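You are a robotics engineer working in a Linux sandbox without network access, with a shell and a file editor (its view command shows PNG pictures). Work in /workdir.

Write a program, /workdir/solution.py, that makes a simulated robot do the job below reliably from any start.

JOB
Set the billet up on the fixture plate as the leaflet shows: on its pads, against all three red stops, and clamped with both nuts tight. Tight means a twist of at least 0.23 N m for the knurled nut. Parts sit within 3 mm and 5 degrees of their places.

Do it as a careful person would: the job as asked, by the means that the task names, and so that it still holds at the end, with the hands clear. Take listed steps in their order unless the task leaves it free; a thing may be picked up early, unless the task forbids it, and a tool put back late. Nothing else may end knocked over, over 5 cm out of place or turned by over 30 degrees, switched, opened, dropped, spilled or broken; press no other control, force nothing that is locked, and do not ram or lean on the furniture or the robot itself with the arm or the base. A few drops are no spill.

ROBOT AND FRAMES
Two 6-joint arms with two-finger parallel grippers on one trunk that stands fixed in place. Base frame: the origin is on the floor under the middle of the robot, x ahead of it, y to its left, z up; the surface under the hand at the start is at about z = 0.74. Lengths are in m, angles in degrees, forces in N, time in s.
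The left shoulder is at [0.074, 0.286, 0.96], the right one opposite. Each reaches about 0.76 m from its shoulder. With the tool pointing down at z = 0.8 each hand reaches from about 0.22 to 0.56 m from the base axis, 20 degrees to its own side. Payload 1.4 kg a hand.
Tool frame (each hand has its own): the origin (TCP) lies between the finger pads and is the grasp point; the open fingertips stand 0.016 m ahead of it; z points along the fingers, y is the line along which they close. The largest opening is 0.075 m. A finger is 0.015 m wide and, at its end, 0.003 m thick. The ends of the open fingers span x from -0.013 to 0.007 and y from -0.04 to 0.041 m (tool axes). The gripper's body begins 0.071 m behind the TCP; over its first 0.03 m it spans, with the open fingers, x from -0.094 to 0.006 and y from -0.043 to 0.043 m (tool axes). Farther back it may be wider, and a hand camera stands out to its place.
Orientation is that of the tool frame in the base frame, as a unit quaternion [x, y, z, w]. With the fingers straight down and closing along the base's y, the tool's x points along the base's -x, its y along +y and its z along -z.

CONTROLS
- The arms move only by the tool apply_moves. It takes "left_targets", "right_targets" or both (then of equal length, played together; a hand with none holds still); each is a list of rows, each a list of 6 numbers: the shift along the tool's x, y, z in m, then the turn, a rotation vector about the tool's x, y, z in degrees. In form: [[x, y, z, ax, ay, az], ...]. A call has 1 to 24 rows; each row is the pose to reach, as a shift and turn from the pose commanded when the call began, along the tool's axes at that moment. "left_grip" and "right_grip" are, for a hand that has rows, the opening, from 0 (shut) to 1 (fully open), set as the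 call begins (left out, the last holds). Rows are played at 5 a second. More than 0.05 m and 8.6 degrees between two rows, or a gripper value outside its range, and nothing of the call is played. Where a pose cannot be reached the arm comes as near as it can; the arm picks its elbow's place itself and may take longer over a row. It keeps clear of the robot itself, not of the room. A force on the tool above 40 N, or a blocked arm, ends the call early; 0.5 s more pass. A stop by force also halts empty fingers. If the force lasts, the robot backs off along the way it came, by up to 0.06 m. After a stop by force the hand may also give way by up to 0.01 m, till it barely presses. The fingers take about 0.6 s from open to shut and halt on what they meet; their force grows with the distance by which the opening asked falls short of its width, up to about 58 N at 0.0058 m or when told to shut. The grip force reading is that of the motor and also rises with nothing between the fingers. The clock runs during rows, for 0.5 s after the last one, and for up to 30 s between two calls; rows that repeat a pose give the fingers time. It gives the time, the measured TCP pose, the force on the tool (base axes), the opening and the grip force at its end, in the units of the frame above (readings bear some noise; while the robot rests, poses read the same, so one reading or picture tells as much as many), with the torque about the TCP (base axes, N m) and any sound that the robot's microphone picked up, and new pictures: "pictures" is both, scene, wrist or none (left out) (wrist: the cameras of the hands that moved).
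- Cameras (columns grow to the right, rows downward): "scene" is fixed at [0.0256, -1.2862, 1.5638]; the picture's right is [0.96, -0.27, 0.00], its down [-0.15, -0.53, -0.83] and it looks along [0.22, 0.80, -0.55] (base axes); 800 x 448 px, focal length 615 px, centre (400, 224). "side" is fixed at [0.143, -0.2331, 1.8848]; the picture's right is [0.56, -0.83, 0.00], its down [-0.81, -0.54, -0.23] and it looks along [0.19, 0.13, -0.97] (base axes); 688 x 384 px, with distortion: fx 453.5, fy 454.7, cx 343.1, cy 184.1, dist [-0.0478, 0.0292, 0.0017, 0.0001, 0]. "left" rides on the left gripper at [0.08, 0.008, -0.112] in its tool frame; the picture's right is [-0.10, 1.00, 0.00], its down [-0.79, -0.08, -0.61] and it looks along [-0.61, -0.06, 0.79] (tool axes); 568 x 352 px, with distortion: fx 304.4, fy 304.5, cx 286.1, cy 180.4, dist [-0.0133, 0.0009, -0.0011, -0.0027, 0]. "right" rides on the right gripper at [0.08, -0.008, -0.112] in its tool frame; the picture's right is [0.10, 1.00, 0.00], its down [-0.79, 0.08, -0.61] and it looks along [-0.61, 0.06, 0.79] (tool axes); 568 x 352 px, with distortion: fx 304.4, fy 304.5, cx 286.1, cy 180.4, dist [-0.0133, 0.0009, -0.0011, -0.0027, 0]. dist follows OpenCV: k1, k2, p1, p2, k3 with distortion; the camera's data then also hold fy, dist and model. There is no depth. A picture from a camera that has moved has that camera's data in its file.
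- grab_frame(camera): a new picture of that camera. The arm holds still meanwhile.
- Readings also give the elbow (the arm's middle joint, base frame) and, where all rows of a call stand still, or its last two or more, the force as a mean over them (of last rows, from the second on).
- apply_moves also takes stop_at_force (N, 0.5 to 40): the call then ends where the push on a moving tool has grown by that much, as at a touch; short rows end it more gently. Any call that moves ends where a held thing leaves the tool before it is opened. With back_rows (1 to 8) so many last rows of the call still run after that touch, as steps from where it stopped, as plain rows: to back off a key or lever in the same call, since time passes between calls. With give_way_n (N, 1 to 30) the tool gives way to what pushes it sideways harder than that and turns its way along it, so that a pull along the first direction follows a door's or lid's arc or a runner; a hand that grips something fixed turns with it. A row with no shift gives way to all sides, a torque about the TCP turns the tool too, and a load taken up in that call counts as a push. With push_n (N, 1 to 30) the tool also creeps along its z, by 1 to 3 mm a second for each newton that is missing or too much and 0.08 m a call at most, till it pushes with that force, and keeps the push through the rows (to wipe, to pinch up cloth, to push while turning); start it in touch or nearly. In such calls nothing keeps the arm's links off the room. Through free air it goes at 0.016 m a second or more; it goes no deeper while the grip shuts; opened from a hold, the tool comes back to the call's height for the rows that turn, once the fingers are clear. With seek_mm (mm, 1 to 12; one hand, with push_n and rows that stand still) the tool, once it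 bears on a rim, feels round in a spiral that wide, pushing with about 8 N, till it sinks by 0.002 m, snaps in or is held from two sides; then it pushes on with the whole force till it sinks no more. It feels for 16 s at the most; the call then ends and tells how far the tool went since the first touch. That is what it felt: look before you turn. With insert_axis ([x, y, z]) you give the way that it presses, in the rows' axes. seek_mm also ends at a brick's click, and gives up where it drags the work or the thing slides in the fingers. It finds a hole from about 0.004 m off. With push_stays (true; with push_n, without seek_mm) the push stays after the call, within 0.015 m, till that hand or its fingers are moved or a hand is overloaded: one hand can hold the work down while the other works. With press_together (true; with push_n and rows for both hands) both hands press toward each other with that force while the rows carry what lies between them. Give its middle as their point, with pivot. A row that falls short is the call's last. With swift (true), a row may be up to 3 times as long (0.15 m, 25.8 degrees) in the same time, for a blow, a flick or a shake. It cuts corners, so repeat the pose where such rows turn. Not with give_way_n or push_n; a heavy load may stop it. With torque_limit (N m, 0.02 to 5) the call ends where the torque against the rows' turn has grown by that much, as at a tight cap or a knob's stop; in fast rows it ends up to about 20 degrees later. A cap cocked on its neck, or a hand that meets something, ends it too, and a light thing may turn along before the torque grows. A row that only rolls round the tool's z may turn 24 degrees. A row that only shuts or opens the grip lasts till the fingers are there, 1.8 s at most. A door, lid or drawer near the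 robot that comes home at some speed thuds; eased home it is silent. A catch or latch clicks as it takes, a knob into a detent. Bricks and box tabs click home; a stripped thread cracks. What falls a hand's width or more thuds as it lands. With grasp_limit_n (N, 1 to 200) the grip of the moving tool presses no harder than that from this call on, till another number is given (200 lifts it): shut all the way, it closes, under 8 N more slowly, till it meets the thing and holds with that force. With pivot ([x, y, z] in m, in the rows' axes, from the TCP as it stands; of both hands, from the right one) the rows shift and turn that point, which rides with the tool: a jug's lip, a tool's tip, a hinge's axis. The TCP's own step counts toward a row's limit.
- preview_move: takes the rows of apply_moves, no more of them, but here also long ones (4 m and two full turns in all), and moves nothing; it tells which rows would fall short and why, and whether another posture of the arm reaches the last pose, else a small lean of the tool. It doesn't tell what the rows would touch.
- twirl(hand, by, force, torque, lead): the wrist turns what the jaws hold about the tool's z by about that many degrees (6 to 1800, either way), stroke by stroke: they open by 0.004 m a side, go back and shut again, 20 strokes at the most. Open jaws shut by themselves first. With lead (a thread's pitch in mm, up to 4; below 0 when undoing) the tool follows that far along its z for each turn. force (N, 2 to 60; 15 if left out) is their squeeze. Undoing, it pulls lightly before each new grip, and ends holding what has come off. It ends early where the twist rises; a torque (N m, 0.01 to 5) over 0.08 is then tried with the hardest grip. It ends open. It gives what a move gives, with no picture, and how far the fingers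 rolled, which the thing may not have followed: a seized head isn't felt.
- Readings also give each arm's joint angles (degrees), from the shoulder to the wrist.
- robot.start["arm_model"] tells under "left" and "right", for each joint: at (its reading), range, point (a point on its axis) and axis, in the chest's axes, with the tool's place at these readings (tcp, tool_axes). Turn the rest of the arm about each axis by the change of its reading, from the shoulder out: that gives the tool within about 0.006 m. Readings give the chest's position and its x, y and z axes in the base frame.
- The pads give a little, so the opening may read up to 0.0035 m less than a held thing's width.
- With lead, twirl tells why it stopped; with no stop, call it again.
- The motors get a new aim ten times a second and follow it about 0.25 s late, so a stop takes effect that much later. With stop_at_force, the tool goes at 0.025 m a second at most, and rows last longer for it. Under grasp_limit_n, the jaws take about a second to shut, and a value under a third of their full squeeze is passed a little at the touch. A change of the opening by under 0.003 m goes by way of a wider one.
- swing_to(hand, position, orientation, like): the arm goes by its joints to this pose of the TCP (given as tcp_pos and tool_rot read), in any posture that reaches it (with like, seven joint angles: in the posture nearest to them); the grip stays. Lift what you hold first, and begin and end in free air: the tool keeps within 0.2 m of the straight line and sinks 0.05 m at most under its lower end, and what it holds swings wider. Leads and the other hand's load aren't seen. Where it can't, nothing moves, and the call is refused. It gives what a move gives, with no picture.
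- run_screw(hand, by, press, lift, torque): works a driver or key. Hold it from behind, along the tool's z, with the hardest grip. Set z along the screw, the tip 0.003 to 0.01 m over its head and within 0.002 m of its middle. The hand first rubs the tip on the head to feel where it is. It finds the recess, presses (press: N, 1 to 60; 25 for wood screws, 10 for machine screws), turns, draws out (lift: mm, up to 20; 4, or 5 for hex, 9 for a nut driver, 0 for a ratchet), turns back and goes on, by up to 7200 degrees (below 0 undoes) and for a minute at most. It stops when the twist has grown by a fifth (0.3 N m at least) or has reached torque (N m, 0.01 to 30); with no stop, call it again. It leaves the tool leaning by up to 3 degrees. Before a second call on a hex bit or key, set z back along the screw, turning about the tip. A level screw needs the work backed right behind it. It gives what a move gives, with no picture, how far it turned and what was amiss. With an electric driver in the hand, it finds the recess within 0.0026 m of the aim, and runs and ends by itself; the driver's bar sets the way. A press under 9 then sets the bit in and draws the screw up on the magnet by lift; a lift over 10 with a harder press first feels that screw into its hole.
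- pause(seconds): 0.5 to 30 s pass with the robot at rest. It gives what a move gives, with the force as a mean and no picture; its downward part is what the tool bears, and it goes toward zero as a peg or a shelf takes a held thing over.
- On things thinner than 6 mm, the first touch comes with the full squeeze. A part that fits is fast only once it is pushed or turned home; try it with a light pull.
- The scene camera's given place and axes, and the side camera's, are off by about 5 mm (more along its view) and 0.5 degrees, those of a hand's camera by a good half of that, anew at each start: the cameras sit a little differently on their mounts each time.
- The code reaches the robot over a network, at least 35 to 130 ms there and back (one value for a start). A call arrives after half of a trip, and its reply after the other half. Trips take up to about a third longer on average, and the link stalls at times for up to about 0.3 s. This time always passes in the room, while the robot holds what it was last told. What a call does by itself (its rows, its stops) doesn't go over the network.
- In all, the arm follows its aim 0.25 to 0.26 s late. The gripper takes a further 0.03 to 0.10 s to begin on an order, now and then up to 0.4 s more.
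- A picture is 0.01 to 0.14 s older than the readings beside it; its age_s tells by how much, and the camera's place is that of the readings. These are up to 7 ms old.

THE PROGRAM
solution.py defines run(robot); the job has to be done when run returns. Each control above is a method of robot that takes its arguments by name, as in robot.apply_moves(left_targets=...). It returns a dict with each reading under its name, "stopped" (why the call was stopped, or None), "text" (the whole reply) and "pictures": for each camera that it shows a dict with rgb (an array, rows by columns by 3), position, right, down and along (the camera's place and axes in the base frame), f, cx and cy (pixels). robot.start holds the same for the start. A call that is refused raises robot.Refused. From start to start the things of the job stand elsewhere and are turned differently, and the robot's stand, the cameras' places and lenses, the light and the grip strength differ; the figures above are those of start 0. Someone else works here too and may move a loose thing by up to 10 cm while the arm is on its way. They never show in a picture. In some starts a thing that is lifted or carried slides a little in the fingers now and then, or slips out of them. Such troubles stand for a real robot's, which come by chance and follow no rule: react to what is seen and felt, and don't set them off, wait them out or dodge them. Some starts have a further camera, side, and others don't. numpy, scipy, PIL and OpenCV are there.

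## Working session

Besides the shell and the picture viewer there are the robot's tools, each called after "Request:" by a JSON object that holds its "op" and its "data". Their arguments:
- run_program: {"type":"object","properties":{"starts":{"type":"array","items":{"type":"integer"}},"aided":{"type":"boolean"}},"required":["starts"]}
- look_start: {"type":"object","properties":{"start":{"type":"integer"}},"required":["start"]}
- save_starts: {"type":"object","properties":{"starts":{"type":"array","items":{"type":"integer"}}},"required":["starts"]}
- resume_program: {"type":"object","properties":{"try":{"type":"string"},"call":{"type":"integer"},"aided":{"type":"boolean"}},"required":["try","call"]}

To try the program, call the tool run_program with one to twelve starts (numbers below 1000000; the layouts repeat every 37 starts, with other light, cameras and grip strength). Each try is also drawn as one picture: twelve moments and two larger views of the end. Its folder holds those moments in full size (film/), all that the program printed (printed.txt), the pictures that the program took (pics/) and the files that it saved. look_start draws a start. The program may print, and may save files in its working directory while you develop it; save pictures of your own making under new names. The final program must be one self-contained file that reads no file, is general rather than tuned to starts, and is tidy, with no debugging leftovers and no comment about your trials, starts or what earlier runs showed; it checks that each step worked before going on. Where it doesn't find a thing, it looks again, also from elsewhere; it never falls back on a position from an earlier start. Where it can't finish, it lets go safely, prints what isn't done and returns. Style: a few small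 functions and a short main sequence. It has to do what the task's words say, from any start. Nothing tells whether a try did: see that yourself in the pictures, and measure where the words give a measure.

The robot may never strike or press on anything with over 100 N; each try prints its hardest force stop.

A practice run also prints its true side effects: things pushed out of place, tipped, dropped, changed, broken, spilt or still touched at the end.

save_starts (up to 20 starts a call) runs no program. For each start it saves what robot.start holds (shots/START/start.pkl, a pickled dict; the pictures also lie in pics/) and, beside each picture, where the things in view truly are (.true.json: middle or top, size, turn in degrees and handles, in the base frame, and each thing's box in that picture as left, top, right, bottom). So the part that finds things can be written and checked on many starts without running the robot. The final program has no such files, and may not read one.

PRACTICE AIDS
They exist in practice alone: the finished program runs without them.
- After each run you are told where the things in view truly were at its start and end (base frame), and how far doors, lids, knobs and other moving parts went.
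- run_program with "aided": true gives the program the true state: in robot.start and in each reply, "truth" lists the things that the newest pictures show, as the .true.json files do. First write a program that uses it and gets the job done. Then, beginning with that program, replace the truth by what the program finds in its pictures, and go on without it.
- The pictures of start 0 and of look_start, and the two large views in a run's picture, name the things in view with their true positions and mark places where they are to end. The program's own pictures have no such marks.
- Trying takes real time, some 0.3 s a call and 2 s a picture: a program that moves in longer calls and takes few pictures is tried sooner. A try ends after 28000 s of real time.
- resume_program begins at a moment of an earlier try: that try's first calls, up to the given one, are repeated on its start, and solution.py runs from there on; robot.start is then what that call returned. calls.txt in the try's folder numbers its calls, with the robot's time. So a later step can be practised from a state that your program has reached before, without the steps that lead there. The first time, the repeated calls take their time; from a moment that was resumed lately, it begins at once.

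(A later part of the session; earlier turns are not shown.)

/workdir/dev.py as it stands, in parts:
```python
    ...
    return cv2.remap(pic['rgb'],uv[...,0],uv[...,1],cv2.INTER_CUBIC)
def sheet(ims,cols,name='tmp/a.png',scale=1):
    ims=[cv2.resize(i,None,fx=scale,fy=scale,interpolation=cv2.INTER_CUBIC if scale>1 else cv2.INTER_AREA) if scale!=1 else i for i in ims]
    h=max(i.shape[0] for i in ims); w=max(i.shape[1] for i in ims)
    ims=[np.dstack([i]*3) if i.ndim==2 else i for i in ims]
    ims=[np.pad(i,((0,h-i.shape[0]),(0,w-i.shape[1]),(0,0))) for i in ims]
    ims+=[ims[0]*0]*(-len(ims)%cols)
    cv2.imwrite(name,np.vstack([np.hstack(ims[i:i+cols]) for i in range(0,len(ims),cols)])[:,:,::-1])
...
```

```bash
cd /workdir; cat > tmp/x.py <<'E'
from dev import *
ims=[]
for s in (4009,4010,4013,4022,4024,4027):
    fs=sorted(glob.glob(f'runs/053_start{s}/pics/*.png'),key=lambda f:int(f.split('/')[-1].split('_')[0]))
    im=cv2.imread(fs[-3])[:,:,::-1].copy(); cv2.putText(im,str(s),(4,26),0,1,(255,255,0),2); ims.append(im)
sheet(ims,3,'tmp/a.png',.7)
E
python - < tmp/x.py
```

```text
(no output)
```

View /workdir/tmp/a.png

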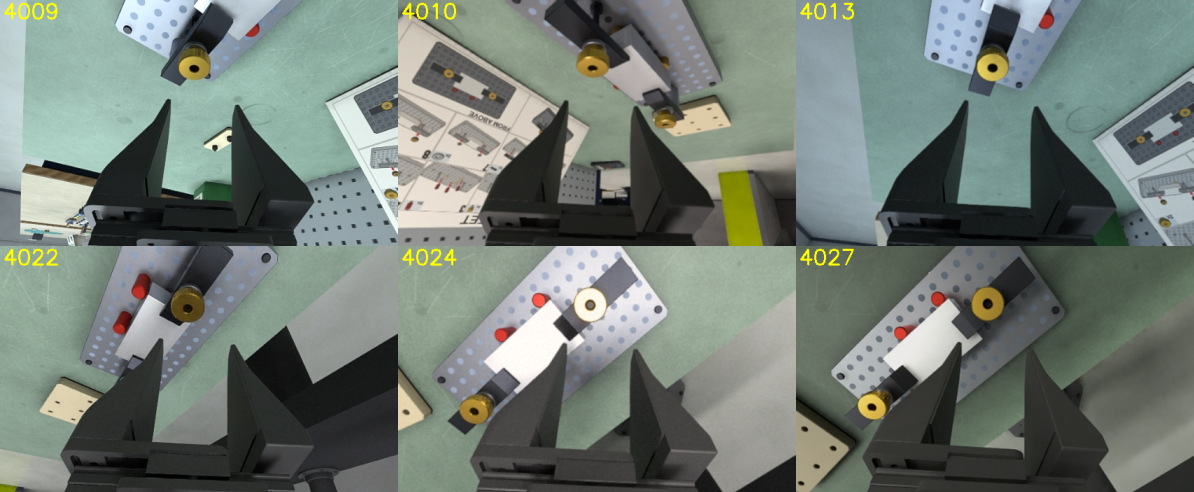

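Request:
{"op": "run_program", "data": {"starts": [4014,4015,4016,4017,4018,4020,4029,4031,4056]}}

```text
start 4014: the program ran to its end; ended at 2345 s after 1019 calls; force stops 0; side effects: none; picture: runs/054_start4014/film.png
truly, at the start (base frame, m): rest pad middle [0.264, 0.184, 0.753], turned -179.0 degrees; rest pad middle [0.305, 0.187, 0.753], turned 113.0 degrees; rest pad middle [0.252, 0.095, 0.753], turned -172.0 degrees; stop pin middle [0.48, 0.142, 0.762], turned 176.0 degrees; stop pin middle [0.462, -0.039, 0.762], turned -29.0 degrees; stop pin middle [0.565, 0.097, 0.762], turned -174.0 degrees; heel pillar middle [0.51, 0.068, 0.769], turned 106.0 degrees; heel pillar middle [0.521, 0.141, 0.769], turned -150.0 degrees; flat billet middle [0.55, -0.106, 0.755], turned -117.0 degrees; strap clamp middle [0.292, -0.229, 0.746], turned -45.0 degrees; clamp washer middle [0.569, -0.235, 0.76], turned -113.0 degrees; strap clamp middle [0.314, -0.39, 0.746], turned -107.0 degrees; clamp washer middle [0.547, -0.287, 0.76], turned -113.0 degrees; knurled nut middle [0.388, -0.218, 0.75], turned -51.0 degrees; knurled nut middle [0.397, -0.319, 0.75], turned -32.0 degrees; locator rack middle [0.39, 0.29, 0.75], turned -90.0 degrees
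truly, at the end (base frame, m): rest pad middle [0.39, 0.04, 0.764], turned 164.0 degrees; rest pad middle [0.35, 0.04, 0.764], turned -8.0 degrees; rest pad middle [0.37, -0.04, 0.764], turned 173.0 degrees; stop pin middle [0.411, 0.02, 0.774], turned 146.0 degrees; stop pin middle [0.41, -0.04, 0.774], turned 165.0 degrees; stop pin middle [0.37, 0.061, 0.774], turned 116.0 degrees; heel pillar middle [0.37, -0.12, 0.78], turned 61.0 degrees; heel pillar middle [0.37, 0.12, 0.78], turned 135.0 degrees; flat billet middle [0.375, 0.001, 0.793], turned -91.0 degrees; strap clamp middle [0.37, 0.086, 0.814], turned 91.0 degrees; clamp washer middle [0.37, 0.08, 0.822], turned -69.0 degrees; strap clamp middle [0.37, -0.086, 0.814], turned -90.0 degrees; clamp washer middle [0.37, -0.081, 0.822], turned -65.0 degrees; knurled nut middle [0.37, -0.08, 0.835], turned -16.0 degrees; knurled nut middle [0.37, 0.08, 0.835], turned 59.0 degrees; locator rack middle [0.39, 0.29, 0.75], turned -90.0 degrees
The billet is set up and clamped.

start 4015: the program ran to its end; ended at 1949 s after 921 calls; force stops 0; side effects: none; picture: runs/054_start4015/film.png
truly, at the start (base frame, m): rest pad middle [0.364, 0.316, 0.753], turned 11.0 degrees; rest pad middle [0.34, 0.19, 0.761], turned -90.0 degrees; rest pad middle [0.243, 0.026, 0.753], turned -55.0 degrees; stop pin middle [0.248, -0.172, 0.762], turned -107.0 degrees; stop pin middle [0.57, 0.175, 0.762], turned 36.0 degrees; stop pin middle [0.434, 0.085, 0.762], turned 124.0 degrees; heel pillar middle [0.516, 0.205, 0.769], turned 156.0 degrees; heel pillar middle [0.519, 0.055, 0.769], turned 149.0 degrees; flat billet middle [0.548, -0.083, 0.755], turned 30.0 degrees; strap clamp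 middle [0.306, -0.513, 0.746], turned -103.0 degrees; clamp washer middle [0.576, -0.359, 0.76], turned -72.0 degrees; strap clamp middle [0.299, -0.381, 0.746], turned 49.0 degrees; clamp washer middle [0.593, -0.412, 0.76], turned -72.0 degrees; knurled nut middle [0.484, -0.201, 0.75], turned -162.0 degrees; knurled nut middle [0.34, -0.282, 0.75], turned 104.0 degrees; locator rack middle [0.39, 0.19, 0.75], turned -90.0 degrees
truly, at the end (base frame, m): rest pad middle [0.39, -0.06, 0.764], turned -34.0 degrees; rest pad middle [0.35, -0.06, 0.764], turned -166.0 degrees; rest pad middle [0.37, -0.14, 0.764], turned -56.0 degrees; stop pin middle [0.41, -0.14, 0.774], turned -122.0 degrees; stop pin middle [0.411, -0.08, 0.774], turned 8.0 degrees; stop pin middle [0.37, -0.039, 0.774], turned 97.0 degrees; heel pillar middle [0.37, 0.02, 0.779], turned 81.0 degrees; heel pillar middle [0.37, -0.22, 0.78], turned 177.0 degrees; flat billet middle [0.375, -0.099, 0.793], turned 89.0 degrees; strap clamp middle [0.371, -0.014, 0.814], turned 90.0 degrees; clamp washer middle [0.37, -0.18, 0.822], turned -44.0 degrees; strap clamp middle [0.369, -0.183, 0.814], turned -91.0 degrees; clamp washer middle [0.37, -0.02, 0.822], turned -12.0 degrees; knurled nut middle [0.37, -0.02, 0.835], turned -134.0 degrees; knurled nut middle [0.37, -0.18, 0.835], turned -125.0 degrees; locator rack middle [0.39, 0.19, 0.75], turned -90.0 degrees
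The billet is set up and clamped.

start 4016: the program ran to its end; ended at 2362 s after 1051 calls; force stops 0; side effects: none; picture: runs/054_start4016/film.png
truly, at the start (base frame, m): rest pad middle [0.545, 0.323, 0.753], turned -176.0 degrees; rest pad middle [0.397, 0.215, 0.761], turned -94.0 degrees; rest pad middle [0.309, 0.183, 0.753], turned -54.0 degrees; stop pin middle [0.349, 0.366, 0.762], turned 74.0 degrees; stop pin middle [0.325, 0.222, 0.762], turned 83.0 degrees; stop pin middle [0.591, -0.058, 0.762], turned 122.0 degrees; heel pillar middle [0.665, 0.333, 0.769], turned -154.0 degrees; heel pillar middle [0.604, 0.086, 0.769], turned 135.0 degrees; flat billet middle [0.566, -0.203, 0.755], turned -13.0 degrees; strap clamp middle [0.38, -0.251, 0.746], turned 89.0 degrees; clamp washer middle [0.566, -0.356, 0.76], turned -98.0 degrees; strap clamp middle [0.338, -0.383, 0.746], turned 62.0 degrees; clamp washer middle [0.559, -0.412, 0.76], turned -98.0 degrees; knurled nut middle [0.484, -0.359, 0.75], turned -57.0 degrees; knurled nut middle [0.429, -0.45, 0.75], turned 93.0 degrees; locator rack middle [0.446, 0.212, 0.75], turned -94.0 degrees
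truly, at the end (base frame, m): rest pad middle [0.44, -0.01, 0.764], turned 154.0 degrees; rest pad middle [0.4, -0.01, 0.764], turned -154.0 degrees; rest pad middle [0.42, -0.09, 0.764], turned 66.0 degrees; stop pin middle [0.42, 0.011, 0.774], turned -2.0 degrees; stop pin middle [0.461, -0.03, 0.774], turned 47.0 degrees; stop pin middle [0.46, -0.09, 0.774], turned 122.0 degrees; heel pillar middle [0.42, 0.07, 0.779], turned 116.0 degrees; heel pillar middle [0.42, -0.17, 0.779], turned -105.0 degrees; flat billet middle [0.425, -0.049, 0.793], turned 90.0 degrees; strap clamp middle [0.419, -0.136, 0.814], turned -90.0 degrees; clamp washer middle [0.42, 0.03, 0.822], turned -54.0 degrees; strap clamp middle [0.421, 0.035, 0.814], turned 90.0 degrees; clamp washer middle [0.42, -0.131, 0.822], turned -53.0 degrees; knurled nut middle [0.42, 0.03, 0.835], turned 10.0 degrees; knurled nut middle [0.42, -0.13, 0.835], turned 144.0 degrees; locator rack middle [0.446, 0.212, 0.75], turned -94.0 degrees
The billet is set up and clamped.

start 4017: the program ran to its end; ended at 1856 s after 846 calls; force stops 0; side effects: none; picture: runs/054_start4017/film.png
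truly, at the start (base frame, m): rest pad middle [0.295, 0.311, 0.753], turned -41.0 degrees; rest pad middle [0.34, 0.24, 0.761], turned -90.0 degrees; rest pad middle [0.489, 0.026, 0.753], turned 81.0 degrees; stop pin middle [0.265, 0.139, 0.762], turned -77.0 degrees; stop pin middle [0.512, 0.277, 0.762], turned 65.0 degrees; stop pin middle [0.304, 0.183, 0.762], turned -109.0 degrees; heel pillar middle [0.475, 0.344, 0.769], turned 4.0 degrees; heel pillar middle [0.57, 0.077, 0.769], turned 73.0 degrees; flat billet middle [0.539, -0.147, 0.755], turned -136.0 degrees; strap clamp middle [0.331, -0.465, 0.746], turned 21.0 degrees; clamp washer middle [0.394, -0.312, 0.76], turned -91.0 degrees; strap clamp middle [0.274, -0.378, 0.746], turned -173.0 degrees; clamp washer middle [0.393, -0.368, 0.76], turned -91.0 degrees; knurled nut middle [0.469, -0.278, 0.75], turned 11.0 degrees; knurled nut middle [0.498, -0.388, 0.75], turned 16.0 degrees; washer stand middle [0.393, -0.34, 0.751], turned -91.0 degrees
truly, at the end (base frame, m): rest pad middle [0.39, -0.01, 0.764], turned -71.0 degrees; stop pin middle [0.411, -0.09, 0.774], turned -92.0 degrees; stop pin middle [0.411, -0.03, 0.774], turned 63.0 degrees; stop pin middle [0.37, 0.011, 0.774], turned -137.0 degrees; heel pillar middle [0.37, 0.07, 0.779], turned -84.0 degrees; heel pillar middle [0.37, -0.17, 0.779], turned 27.0 degrees; flat billet middle [0.375, -0.049, 0.793], turned -91.0 degrees; strap clamp middle [0.371, 0.034, 0.814], turned 90.0 degrees; clamp washer middle [0.369, -0.13, 0.822], turned -60.0 degrees; strap clamp middle [0.37, -0.137, 0.814], turned -89.0 degrees; clamp washer middle [0.371, 0.03, 0.822], turned -44.0 degrees; knurled nut middle [0.37, 0.03, 0.835],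 turned 55.0 degrees; knurled nut middle [0.37, -0.13, 0.835], turned 37.0 degrees; washer stand middle [0.391, -0.34, 0.751], turned -91.0 degrees; locator rack middle [0.39, 0.24, 0.75], turned -90.0 degrees
The billet is set up and clamped.

start 4018: the program ran to its end; ended at 1768 s after 808 calls; force stops 0; side effects: none; picture: runs/054_start4018/film.png
truly, at the start (base frame, m): rest pad middle [0.302, 0.237, 0.753], turned 52.0 degrees; rest pad middle [0.326, 0.177, 0.753], turned 91.0 degrees; rest pad middle [0.333, 0.127, 0.753], turned 157.0 degrees; stop pin middle [0.285, 0.01, 0.762], turned 180.0 degrees; stop pin middle [0.306, -0.117, 0.762], turned 38.0 degrees; stop pin middle [0.583, 0.08, 0.762], turned -123.0 degrees; heel pillar middle [0.3, 0.066, 0.769], turned -116.0 degrees; heel pillar middle [0.66, 0.241, 0.769], turned 53.0 degrees; flat billet middle [0.601, -0.002, 0.755], turned -37.0 degrees; strap clamp middle [0.343, -0.259, 0.746], turned -104.0 degrees; clamp washer middle [0.573, -0.264, 0.76], turned -55.0 degrees; strap clamp middle [0.37, -0.413, 0.746], turned -41.0 degrees; clamp washer middle [0.604, -0.31, 0.76], turned -55.0 degrees; knurled nut middle [0.489, -0.295, 0.75], turned 34.0 degrees; knurled nut middle [0.548, -0.373, 0.75], turned 100.0 degrees; locator rack middle [0.44, 0.24, 0.75], turned -90.0 degrees
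truly, at the end (base frame, m): rest pad middle [0.44, -0.01, 0.764], turned 37.0 degrees; rest pad middle [0.42, -0.09, 0.764], turned 32.0 degrees; rest pad middle [0.4, -0.01, 0.764], turned 127.0 degrees; stop pin middle [0.42, 0.011, 0.774], turned -151.0 degrees; stop pin middle [0.46, -0.09, 0.774], turned 39.0 degrees; stop pin middle [0.461, -0.03, 0.774], turned -107.0 degrees; heel pillar middle [0.42, -0.17, 0.78], turned 140.0 degrees; heel pillar middle [0.42, 0.07, 0.78], turned -6.0 degrees; flat billet middle [0.425, -0.049, 0.793], turned -91.0 degrees; strap clamp middle [0.42, -0.135, 0.814], turned -89.0 degrees; clamp washer middle [0.42, -0.13, 0.822], turned -24.0 degrees; strap clamp middle [0.421, 0.034, 0.814], turned 89.0 degrees; clamp washer middle [0.42, 0.03, 0.822], turned -9.0 degrees; knurled nut middle [0.42, -0.13, 0.835], turned 105.0 degrees; knurled nut middle [0.42, 0.03, 0.835], turned 134.0 degrees; locator rack middle [0.44, 0.24, 0.75], turned -90.0 degrees
The billet is set up and clamped.

start 4020: the program ran to its end; ended at 1797 s after 841 calls; force stops 0; side effects: none; picture: runs/054_start4020/film.png
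truly, at the start (base frame, m): rest pad middle [0.417, 0.427, 0.753], turned -65.0 degrees; rest pad middle [0.287, 0.329, 0.753], turned -105.0 degrees; rest pad middle [0.295, 0.249, 0.753], turned 8.0 degrees; stop pin middle [0.296, 0.101, 0.762], turned -24.0 degrees; stop pin middle [0.529, 0.411, 0.762], turned -93.0 degrees; stop pin middle [0.606, 0.257, 0.762], turned 175.0 degrees; heel pillar middle [0.647, 0.154, 0.769], turned -147.0 degrees; heel pillar middle [0.31, -0.053, 0.769], turned -144.0 degrees; flat billet middle [0.6, 0.062, 0.755], turned -22.0 degrees; strap clamp middle [0.305, -0.165, 0.746], turned -117.0 degrees; clamp washer middle [0.603, -0.302, 0.76], turned -125.0 degrees; strap clamp middle [0.412, -0.276, 0.746], turned 117.0 degrees; clamp washer middle [0.571, -0.347, 0.76], turned -125.0 degrees; knurled nut middle [0.424, -0.185, 0.75], turned 78.0 degrees; knurled nut middle [0.484, -0.319, 0.75], turned -121.0 degrees; locator rack middle [0.44, 0.29, 0.75], turned -90.0 degrees
truly, at the end (base frame, m): rest pad middle [0.4, 0.04, 0.764], turned -171.0 degrees; rest pad middle [0.42, -0.04, 0.764], turned -67.0 degrees; stop pin middle [0.42, 0.061, 0.774], turned 9.0 degrees; stop pin middle [0.461, 0.02, 0.774], turned -136.0 degrees; stop pin middle [0.46, -0.04, 0.774], turned 130.0 degrees; heel pillar middle [0.42, 0.12, 0.779], turned 167.0 degrees; heel pillar middle [0.42, -0.12, 0.78], turned 126.0 degrees; flat billet middle [0.425, 0.001, 0.793], turned -90.0 degrees; strap clamp middle [0.42, -0.085, 0.814], turned -88.0 degrees; clamp washer middle [0.42, 0.08, 0.822], turned -81.0 degrees; strap clamp middle [0.421, 0.085, 0.814], turned 89.0 degrees; clamp washer middle [0.419, -0.081, 0.822],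 turned -94.0 degrees; knurled nut middle [0.42, -0.08, 0.835], turned -147.0 degrees; knurled nut middle [0.42, 0.08, 0.835], turned -121.0 degrees; locator rack middle [0.44, 0.29, 0.75], turned -90.0 degrees; washer stand middle [0.585, -0.325, 0.751], turned -124.0 degrees
The billet is set up and clamped.

start 4029: the program ran to its end; ended at 1898 s after 862 calls; force stops 0; side effects: none; picture: runs/054_start4029/film.png
truly, at the start (base frame, m): rest pad middle [0.427, 0.443, 0.753], turned 27.0 degrees; rest pad middle [0.296, 0.211, 0.753], turned -153.0 degrees; rest pad middle [0.542, 0.152, 0.753], turned 20.0 degrees; stop pin middle [0.532, 0.082, 0.748], turned 87.0 degrees; stop pin middle [0.587, 0.117, 0.762], turned 166.0 degrees; stop pin middle [0.568, 0.301, 0.762], turned -105.0 degrees; heel pillar middle [0.302, 0.312, 0.769], turned 114.0 degrees; heel pillar middle [0.588, 0.026, 0.769], turned 161.0 degrees; flat billet middle [0.564, -0.067, 0.755], turned 21.0 degrees; strap clamp middle [0.338, -0.326, 0.746], turned 132.0 degrees; clamp washer middle [0.633, -0.183, 0.76], turned -87.0 degrees; strap clamp middle [0.426, -0.21, 0.746], turned -72.0 degrees; clamp washer middle [0.636, -0.239, 0.76], turned -87.0 degrees; knurled nut middle [0.517, -0.172, 0.75], turned -75.0 degrees; knurled nut middle [0.43, -0.295, 0.75], turned 55.0 degrees; locator rack middle [0.44, 0.29, 0.75], turned -90.0 degrees
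truly, at the end (base frame, m): rest pad middle [0.4, 0.04, 0.764], turned 147.0 degrees; rest pad middle [0.42, -0.04, 0.764], turned -10.0 degrees; stop pin middle [0.42, 0.06, 0.774], turned 31.0 degrees; stop pin middle [0.461, -0.04, 0.774], turned 135.0 degrees; stop pin middle [0.461, 0.02, 0.774], turned -152.0 degrees; heel pillar middle [0.42, 0.12, 0.779], turned 158.0 degrees; heel pillar middle [0.42, -0.12, 0.78], turned 112.0 degrees; flat billet middle [0.425, 0.001, 0.793], turned 90.0 degrees; strap clamp middle [0.42, -0.086, 0.814], turned -90.0 degrees; clamp washer middle [0.42, -0.081, 0.822], turned -74.0 degrees; strap clamp middle [0.421, 0.086, 0.814], turned 90.0 degrees; clamp washer middle [0.42, 0.081, 0.822], turned -58.0 degrees; knurled nut middle [0.42, -0.08, 0.835], turned -4.0 degrees; knurled nut middle [0.42, 0.08, 0.835], turned 64.0 degrees; locator rack middle [0.44, 0.29, 0.75], turned -90.0 degrees
The billet is set up and clamped.

start 4031: the program ran to its end; ended at 1961 s after 872 calls; force stops 0; side effects: none; picture: runs/054_start4031/film.png
truly, at the start (base frame, m): rest pad middle [0.323, 0.383, 0.753], turned -176.0 degrees; rest pad middle [0.306, 0.106, 0.753], turned 169.0 degrees; rest pad middle [0.41, 0.166, 0.753], turned 30.0 degrees; stop pin middle [0.294, 0.22, 0.762], turned -70.0 degrees; stop pin middle [0.496, 0.195, 0.762], turned -16.0 degrees; stop pin middle [0.6, 0.219, 0.762], turned -167.0 degrees; heel pillar middle [0.542, 0.396, 0.769], turned -139.0 degrees; heel pillar middle [0.353, 0.27, 0.75], turned -93.0 degrees; flat billet middle [0.578, 0.063, 0.755], turned 93.0 degrees; strap clamp middle [0.312, -0.154, 0.746], turned 69.0 degrees; clamp washer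 middle [0.548, -0.326, 0.76], turned -122.0 degrees; strap clamp middle [0.384, -0.206, 0.746], turned 84.0 degrees; clamp washer middle [0.519, -0.374, 0.76], turned -122.0 degrees; knurled nut middle [0.476, -0.184, 0.75], turned -59.0 degrees; knurled nut middle [0.379, -0.288, 0.75], turned 17.0 degrees; locator rack middle [0.458, 0.295, 0.75], turned -92.0 degrees
truly, at the end (base frame, m): rest pad middle [0.44, 0.04, 0.764], turned 139.0 degrees; rest pad middle [0.4, 0.04, 0.764], turned 30.0 degrees; stop pin middle [0.42, 0.06, 0.774], turned -116.0 degrees; stop pin middle [0.461, 0.02, 0.774], turned -46.0 degrees; stop pin middle [0.461, -0.04, 0.774], turned 164.0 degrees; heel pillar middle [0.42, 0.12, 0.779], turned 116.0 degrees; heel pillar middle [0.42, -0.12, 0.78], turned 127.0 degrees; flat billet middle [0.425, 0.0, 0.793], turned 89.0 degrees; strap clamp middle [0.421, 0.085, 0.814], turned 90.0 degrees; clamp washer middle [0.42, 0.08, 0.822], turned -77.0 degrees; strap clamp middle [0.42, -0.086, 0.814], turned -89.0 degrees; clamp washer middle [0.42, -0.08, 0.822], turned -75.0 degrees; knurled nut middle [0.42, 0.08, 0.835], turned -129.0 degrees; knurled nut middle [0.42, -0.08, 0.835], turned 80.0 degrees; locator rack middle [0.458, 0.295, 0.75], turned -92.0 degrees; washer stand middle [0.533, -0.35, 0.751], turned -121.0 degrees
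The billet is set up and clamped.

start 4056: the program ran to its end; ended at 2059 s after 932 calls; force stops 0; side effects: none; picture: runs/054_start4056/film.png
truly, at the start (base frame, m): rest pad middle [0.43, 0.289, 0.753], turned 137.0 degrees; rest pad middle [0.399, 0.236, 0.753], turned -58.0 degrees; rest pad middle [0.381, 0.184, 0.753], turned 17.0 degrees; stop pin middle [0.401, 0.119, 0.762], turned 83.0 degrees; stop pin middle [0.425, -0.161, 0.762], turned 2.0 degrees; stop pin middle [0.502, 0.08, 0.762], turned -156.0 degrees; heel pillar middle [0.762, 0.086, 0.769], turned 72.0 degrees; heel pillar middle [0.387, -0.104, 0.769], turned -116.0 degrees; flat billet middle [0.651, -0.076, 0.755], turned -53.0 degrees; strap clamp middle [0.521, -0.439, 0.746], turned 145.0 degrees; clamp washer middle [0.664, -0.236, 0.76], turned -109.0 degrees; strap clamp middle [0.416, -0.381, 0.746], turned 115.0 degrees; clamp washer middle [0.645, -0.289, 0.76], turned -109.0 degrees; knurled nut middle [0.53, -0.281, 0.75], turned 162.0 degrees; knurled nut middle [0.515, -0.358, 0.75], turned -31.0 degrees; locator rack middle [0.54, 0.19, 0.75], turned -90.0 degrees
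truly, at the end (base frame, m): rest pad middle [0.52, -0.14, 0.764], turned 92.0 degrees; rest pad middle [0.54, -0.06, 0.764], turned -89.0 degrees; rest pad middle [0.5, -0.06, 0.764], turned 1.0 degrees; stop pin middle [0.52, -0.039, 0.774], turned 129.0 degrees; stop pin middle [0.56, -0.14, 0.774], turned 2.0 degrees; stop pin middle [0.561, -0.08, 0.774], turned -172.0 degrees; heel pillar middle [0.52, 0.02, 0.78], turned 41.0 degrees; heel pillar middle [0.52, -0.22, 0.78], turned 169.0 degrees; flat billet middle [0.525, -0.099, 0.793], turned 89.0 degrees; strap clamp middle [0.52, -0.183, 0.814], turned -89.0 degrees; clamp washer middle [0.52, -0.179, 0.822], turned -111.0 degrees; strap clamp middle [0.52, -0.014, 0.814], turned 90.0 degrees; clamp washer middle [0.521, -0.02, 0.822], turned -79.0 degrees; knurled nut middle [0.52, -0.18, 0.835], turned -73.0 degrees; knurled nut middle [0.52, -0.02, 0.835], turned -25.0 degrees
The billet is set up and clamped.
```

```bash
cd /workdir && cmp solution.py tmp/sol_053.py && echo same && wc -l solution.py && ls runs | tail -25 && ls runs/054_start4014 && cat runs/054_start4014/printed.txt | head -40 && cat runs/054_start4016/printed.txt | head -40
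```

```text
same
1681 solution.py
049_start4005
049_start4006
049_start4007
049_start4019
050_start4019
051_start4019
052_start4019
053_start4009
053_start4010
053_start4011
053_start4012
053_start4013
053_start4022
053_start4023
053_start4024
053_start4027
054_start4014
054_start4015
054_start4016
054_start4017
054_start4018
054_start4020
054_start4029
054_start4031
054_start4056
calls.txt
film
film.png
pics
printed.txt
solution.py
The billet is set up and clamped.
The billet is set up and clamped.
```

```bash
cd /workdir && for d in runs/053_* runs/054_*; do echo "$d calls=$(wc -l < $d/calls.txt) $(cat $d/printed.txt | tr '\n' '|')  thud=$(grep -ci thud $d/calls.txt) left=$(grep -ciE 'leaves|left the|slip' $d/calls.txt)"; done; head -20 runs/054_start4014/calls.txt | cut -c1-220
```

```text
runs/053_start4009 calls=877 The billet is set up and clamped.|  thud=0 left=0
runs/053_start4010 calls=845 The billet is set up and clamped.|  thud=0 left=0
runs/053_start4011 calls=898 The billet is set up and clamped.|  thud=0 left=0
runs/053_start4012 calls=890 The billet is set up and clamped.|  thud=0 left=0
runs/053_start4013 calls=835 The billet is set up and clamped.|  thud=0 left=0
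runs/053_start4022 calls=835 The billet is set up and clamped.|  thud=0 left=0
runs/053_start4023 calls=874 The billet is set up and clamped.|  thud=0 left=0
runs/053_start4024 calls=924 The billet is set up and clamped.|  thud=0 left=0
runs/053_start4027 calls=952 The billet is set up and clamped.|  thud=0 left=0
runs/054_start4014 calls=1019 The billet is set up and clamped.|  thud=0 left=0
runs/054_start4015 calls=921 The billet is set up and clamped.|  thud=0 left=0
runs/054_start4016 calls=1051 The billet is set up and clamped.|  thud=0 left=0
runs/054_start4017 calls=846 The billet is set up and clamped.|  thud=0 left=0
runs/054_start4018 calls=808 The billet is set up and clamped.|  thud=0 left=0
runs/054_start4020 calls=841 The billet is set up and clamped.|  thud=0 left=0
runs/054_start4029 calls=862 The billet is set up and clamped.|  thud=0 left=0
runs/054_start4031 calls=872 The billet is set up and clamped.|  thud=0 left=0
runs/054_start4056 calls=932 The billet is set up and clamped.|  thud=0 left=0
1 0.8 s apply_moves
2 1.7 s swing_to
3 4.3 s apply_moves
4 5.2 s apply_moves
5 6.0 s swing_to
6 8.9 s apply_moves
7 10.4 s apply_moves
8 11.2 s apply_moves
9 13.1 s apply_moves
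10 13.9 s apply_moves
11 15.8 s apply_moves
12 16.6 s apply_moves
13 18.5 s apply_moves
14 19.3 s apply_moves
15 20.9 s apply_moves
16 21.7 s apply_moves
17 23.8 s apply_moves
18 24.6 s apply_moves
19 26.7 s apply_moves
20 27.5 s apply_moves
```

View /workdir/runs/054_start4014/film.png

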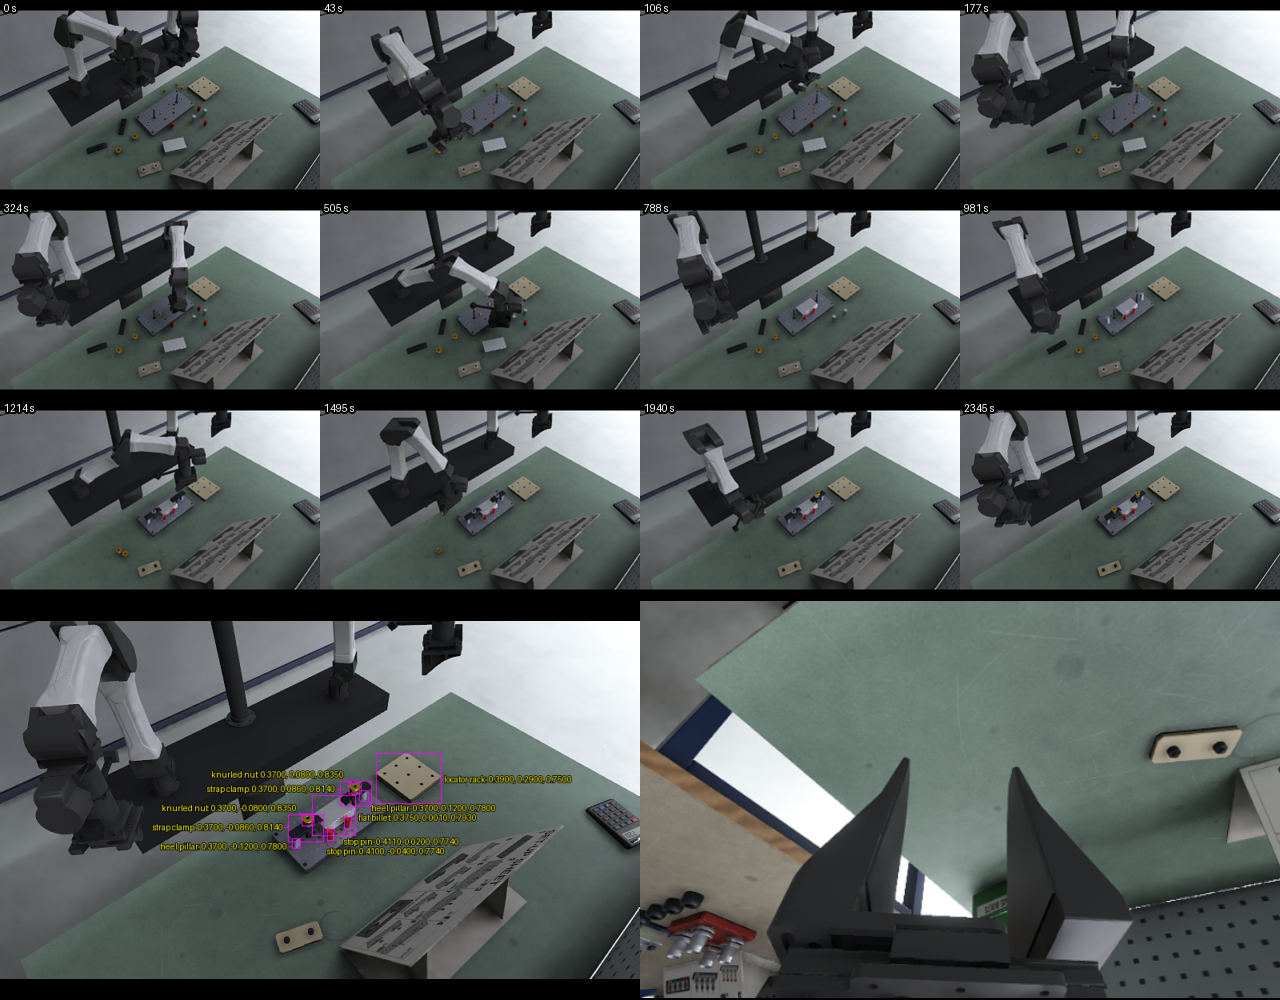

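View /workdir/runs/054_start4016/film.png

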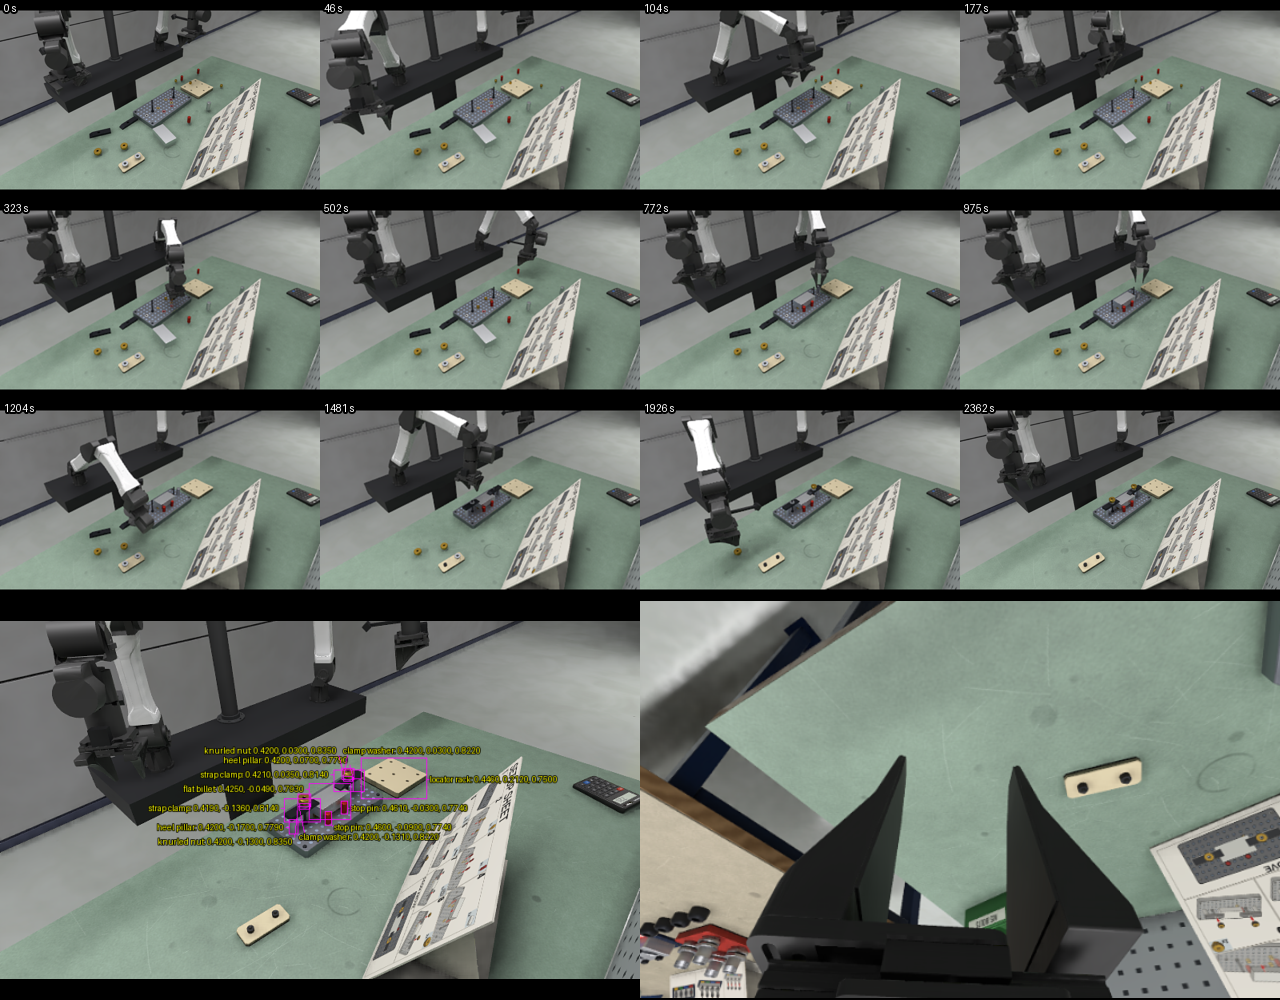

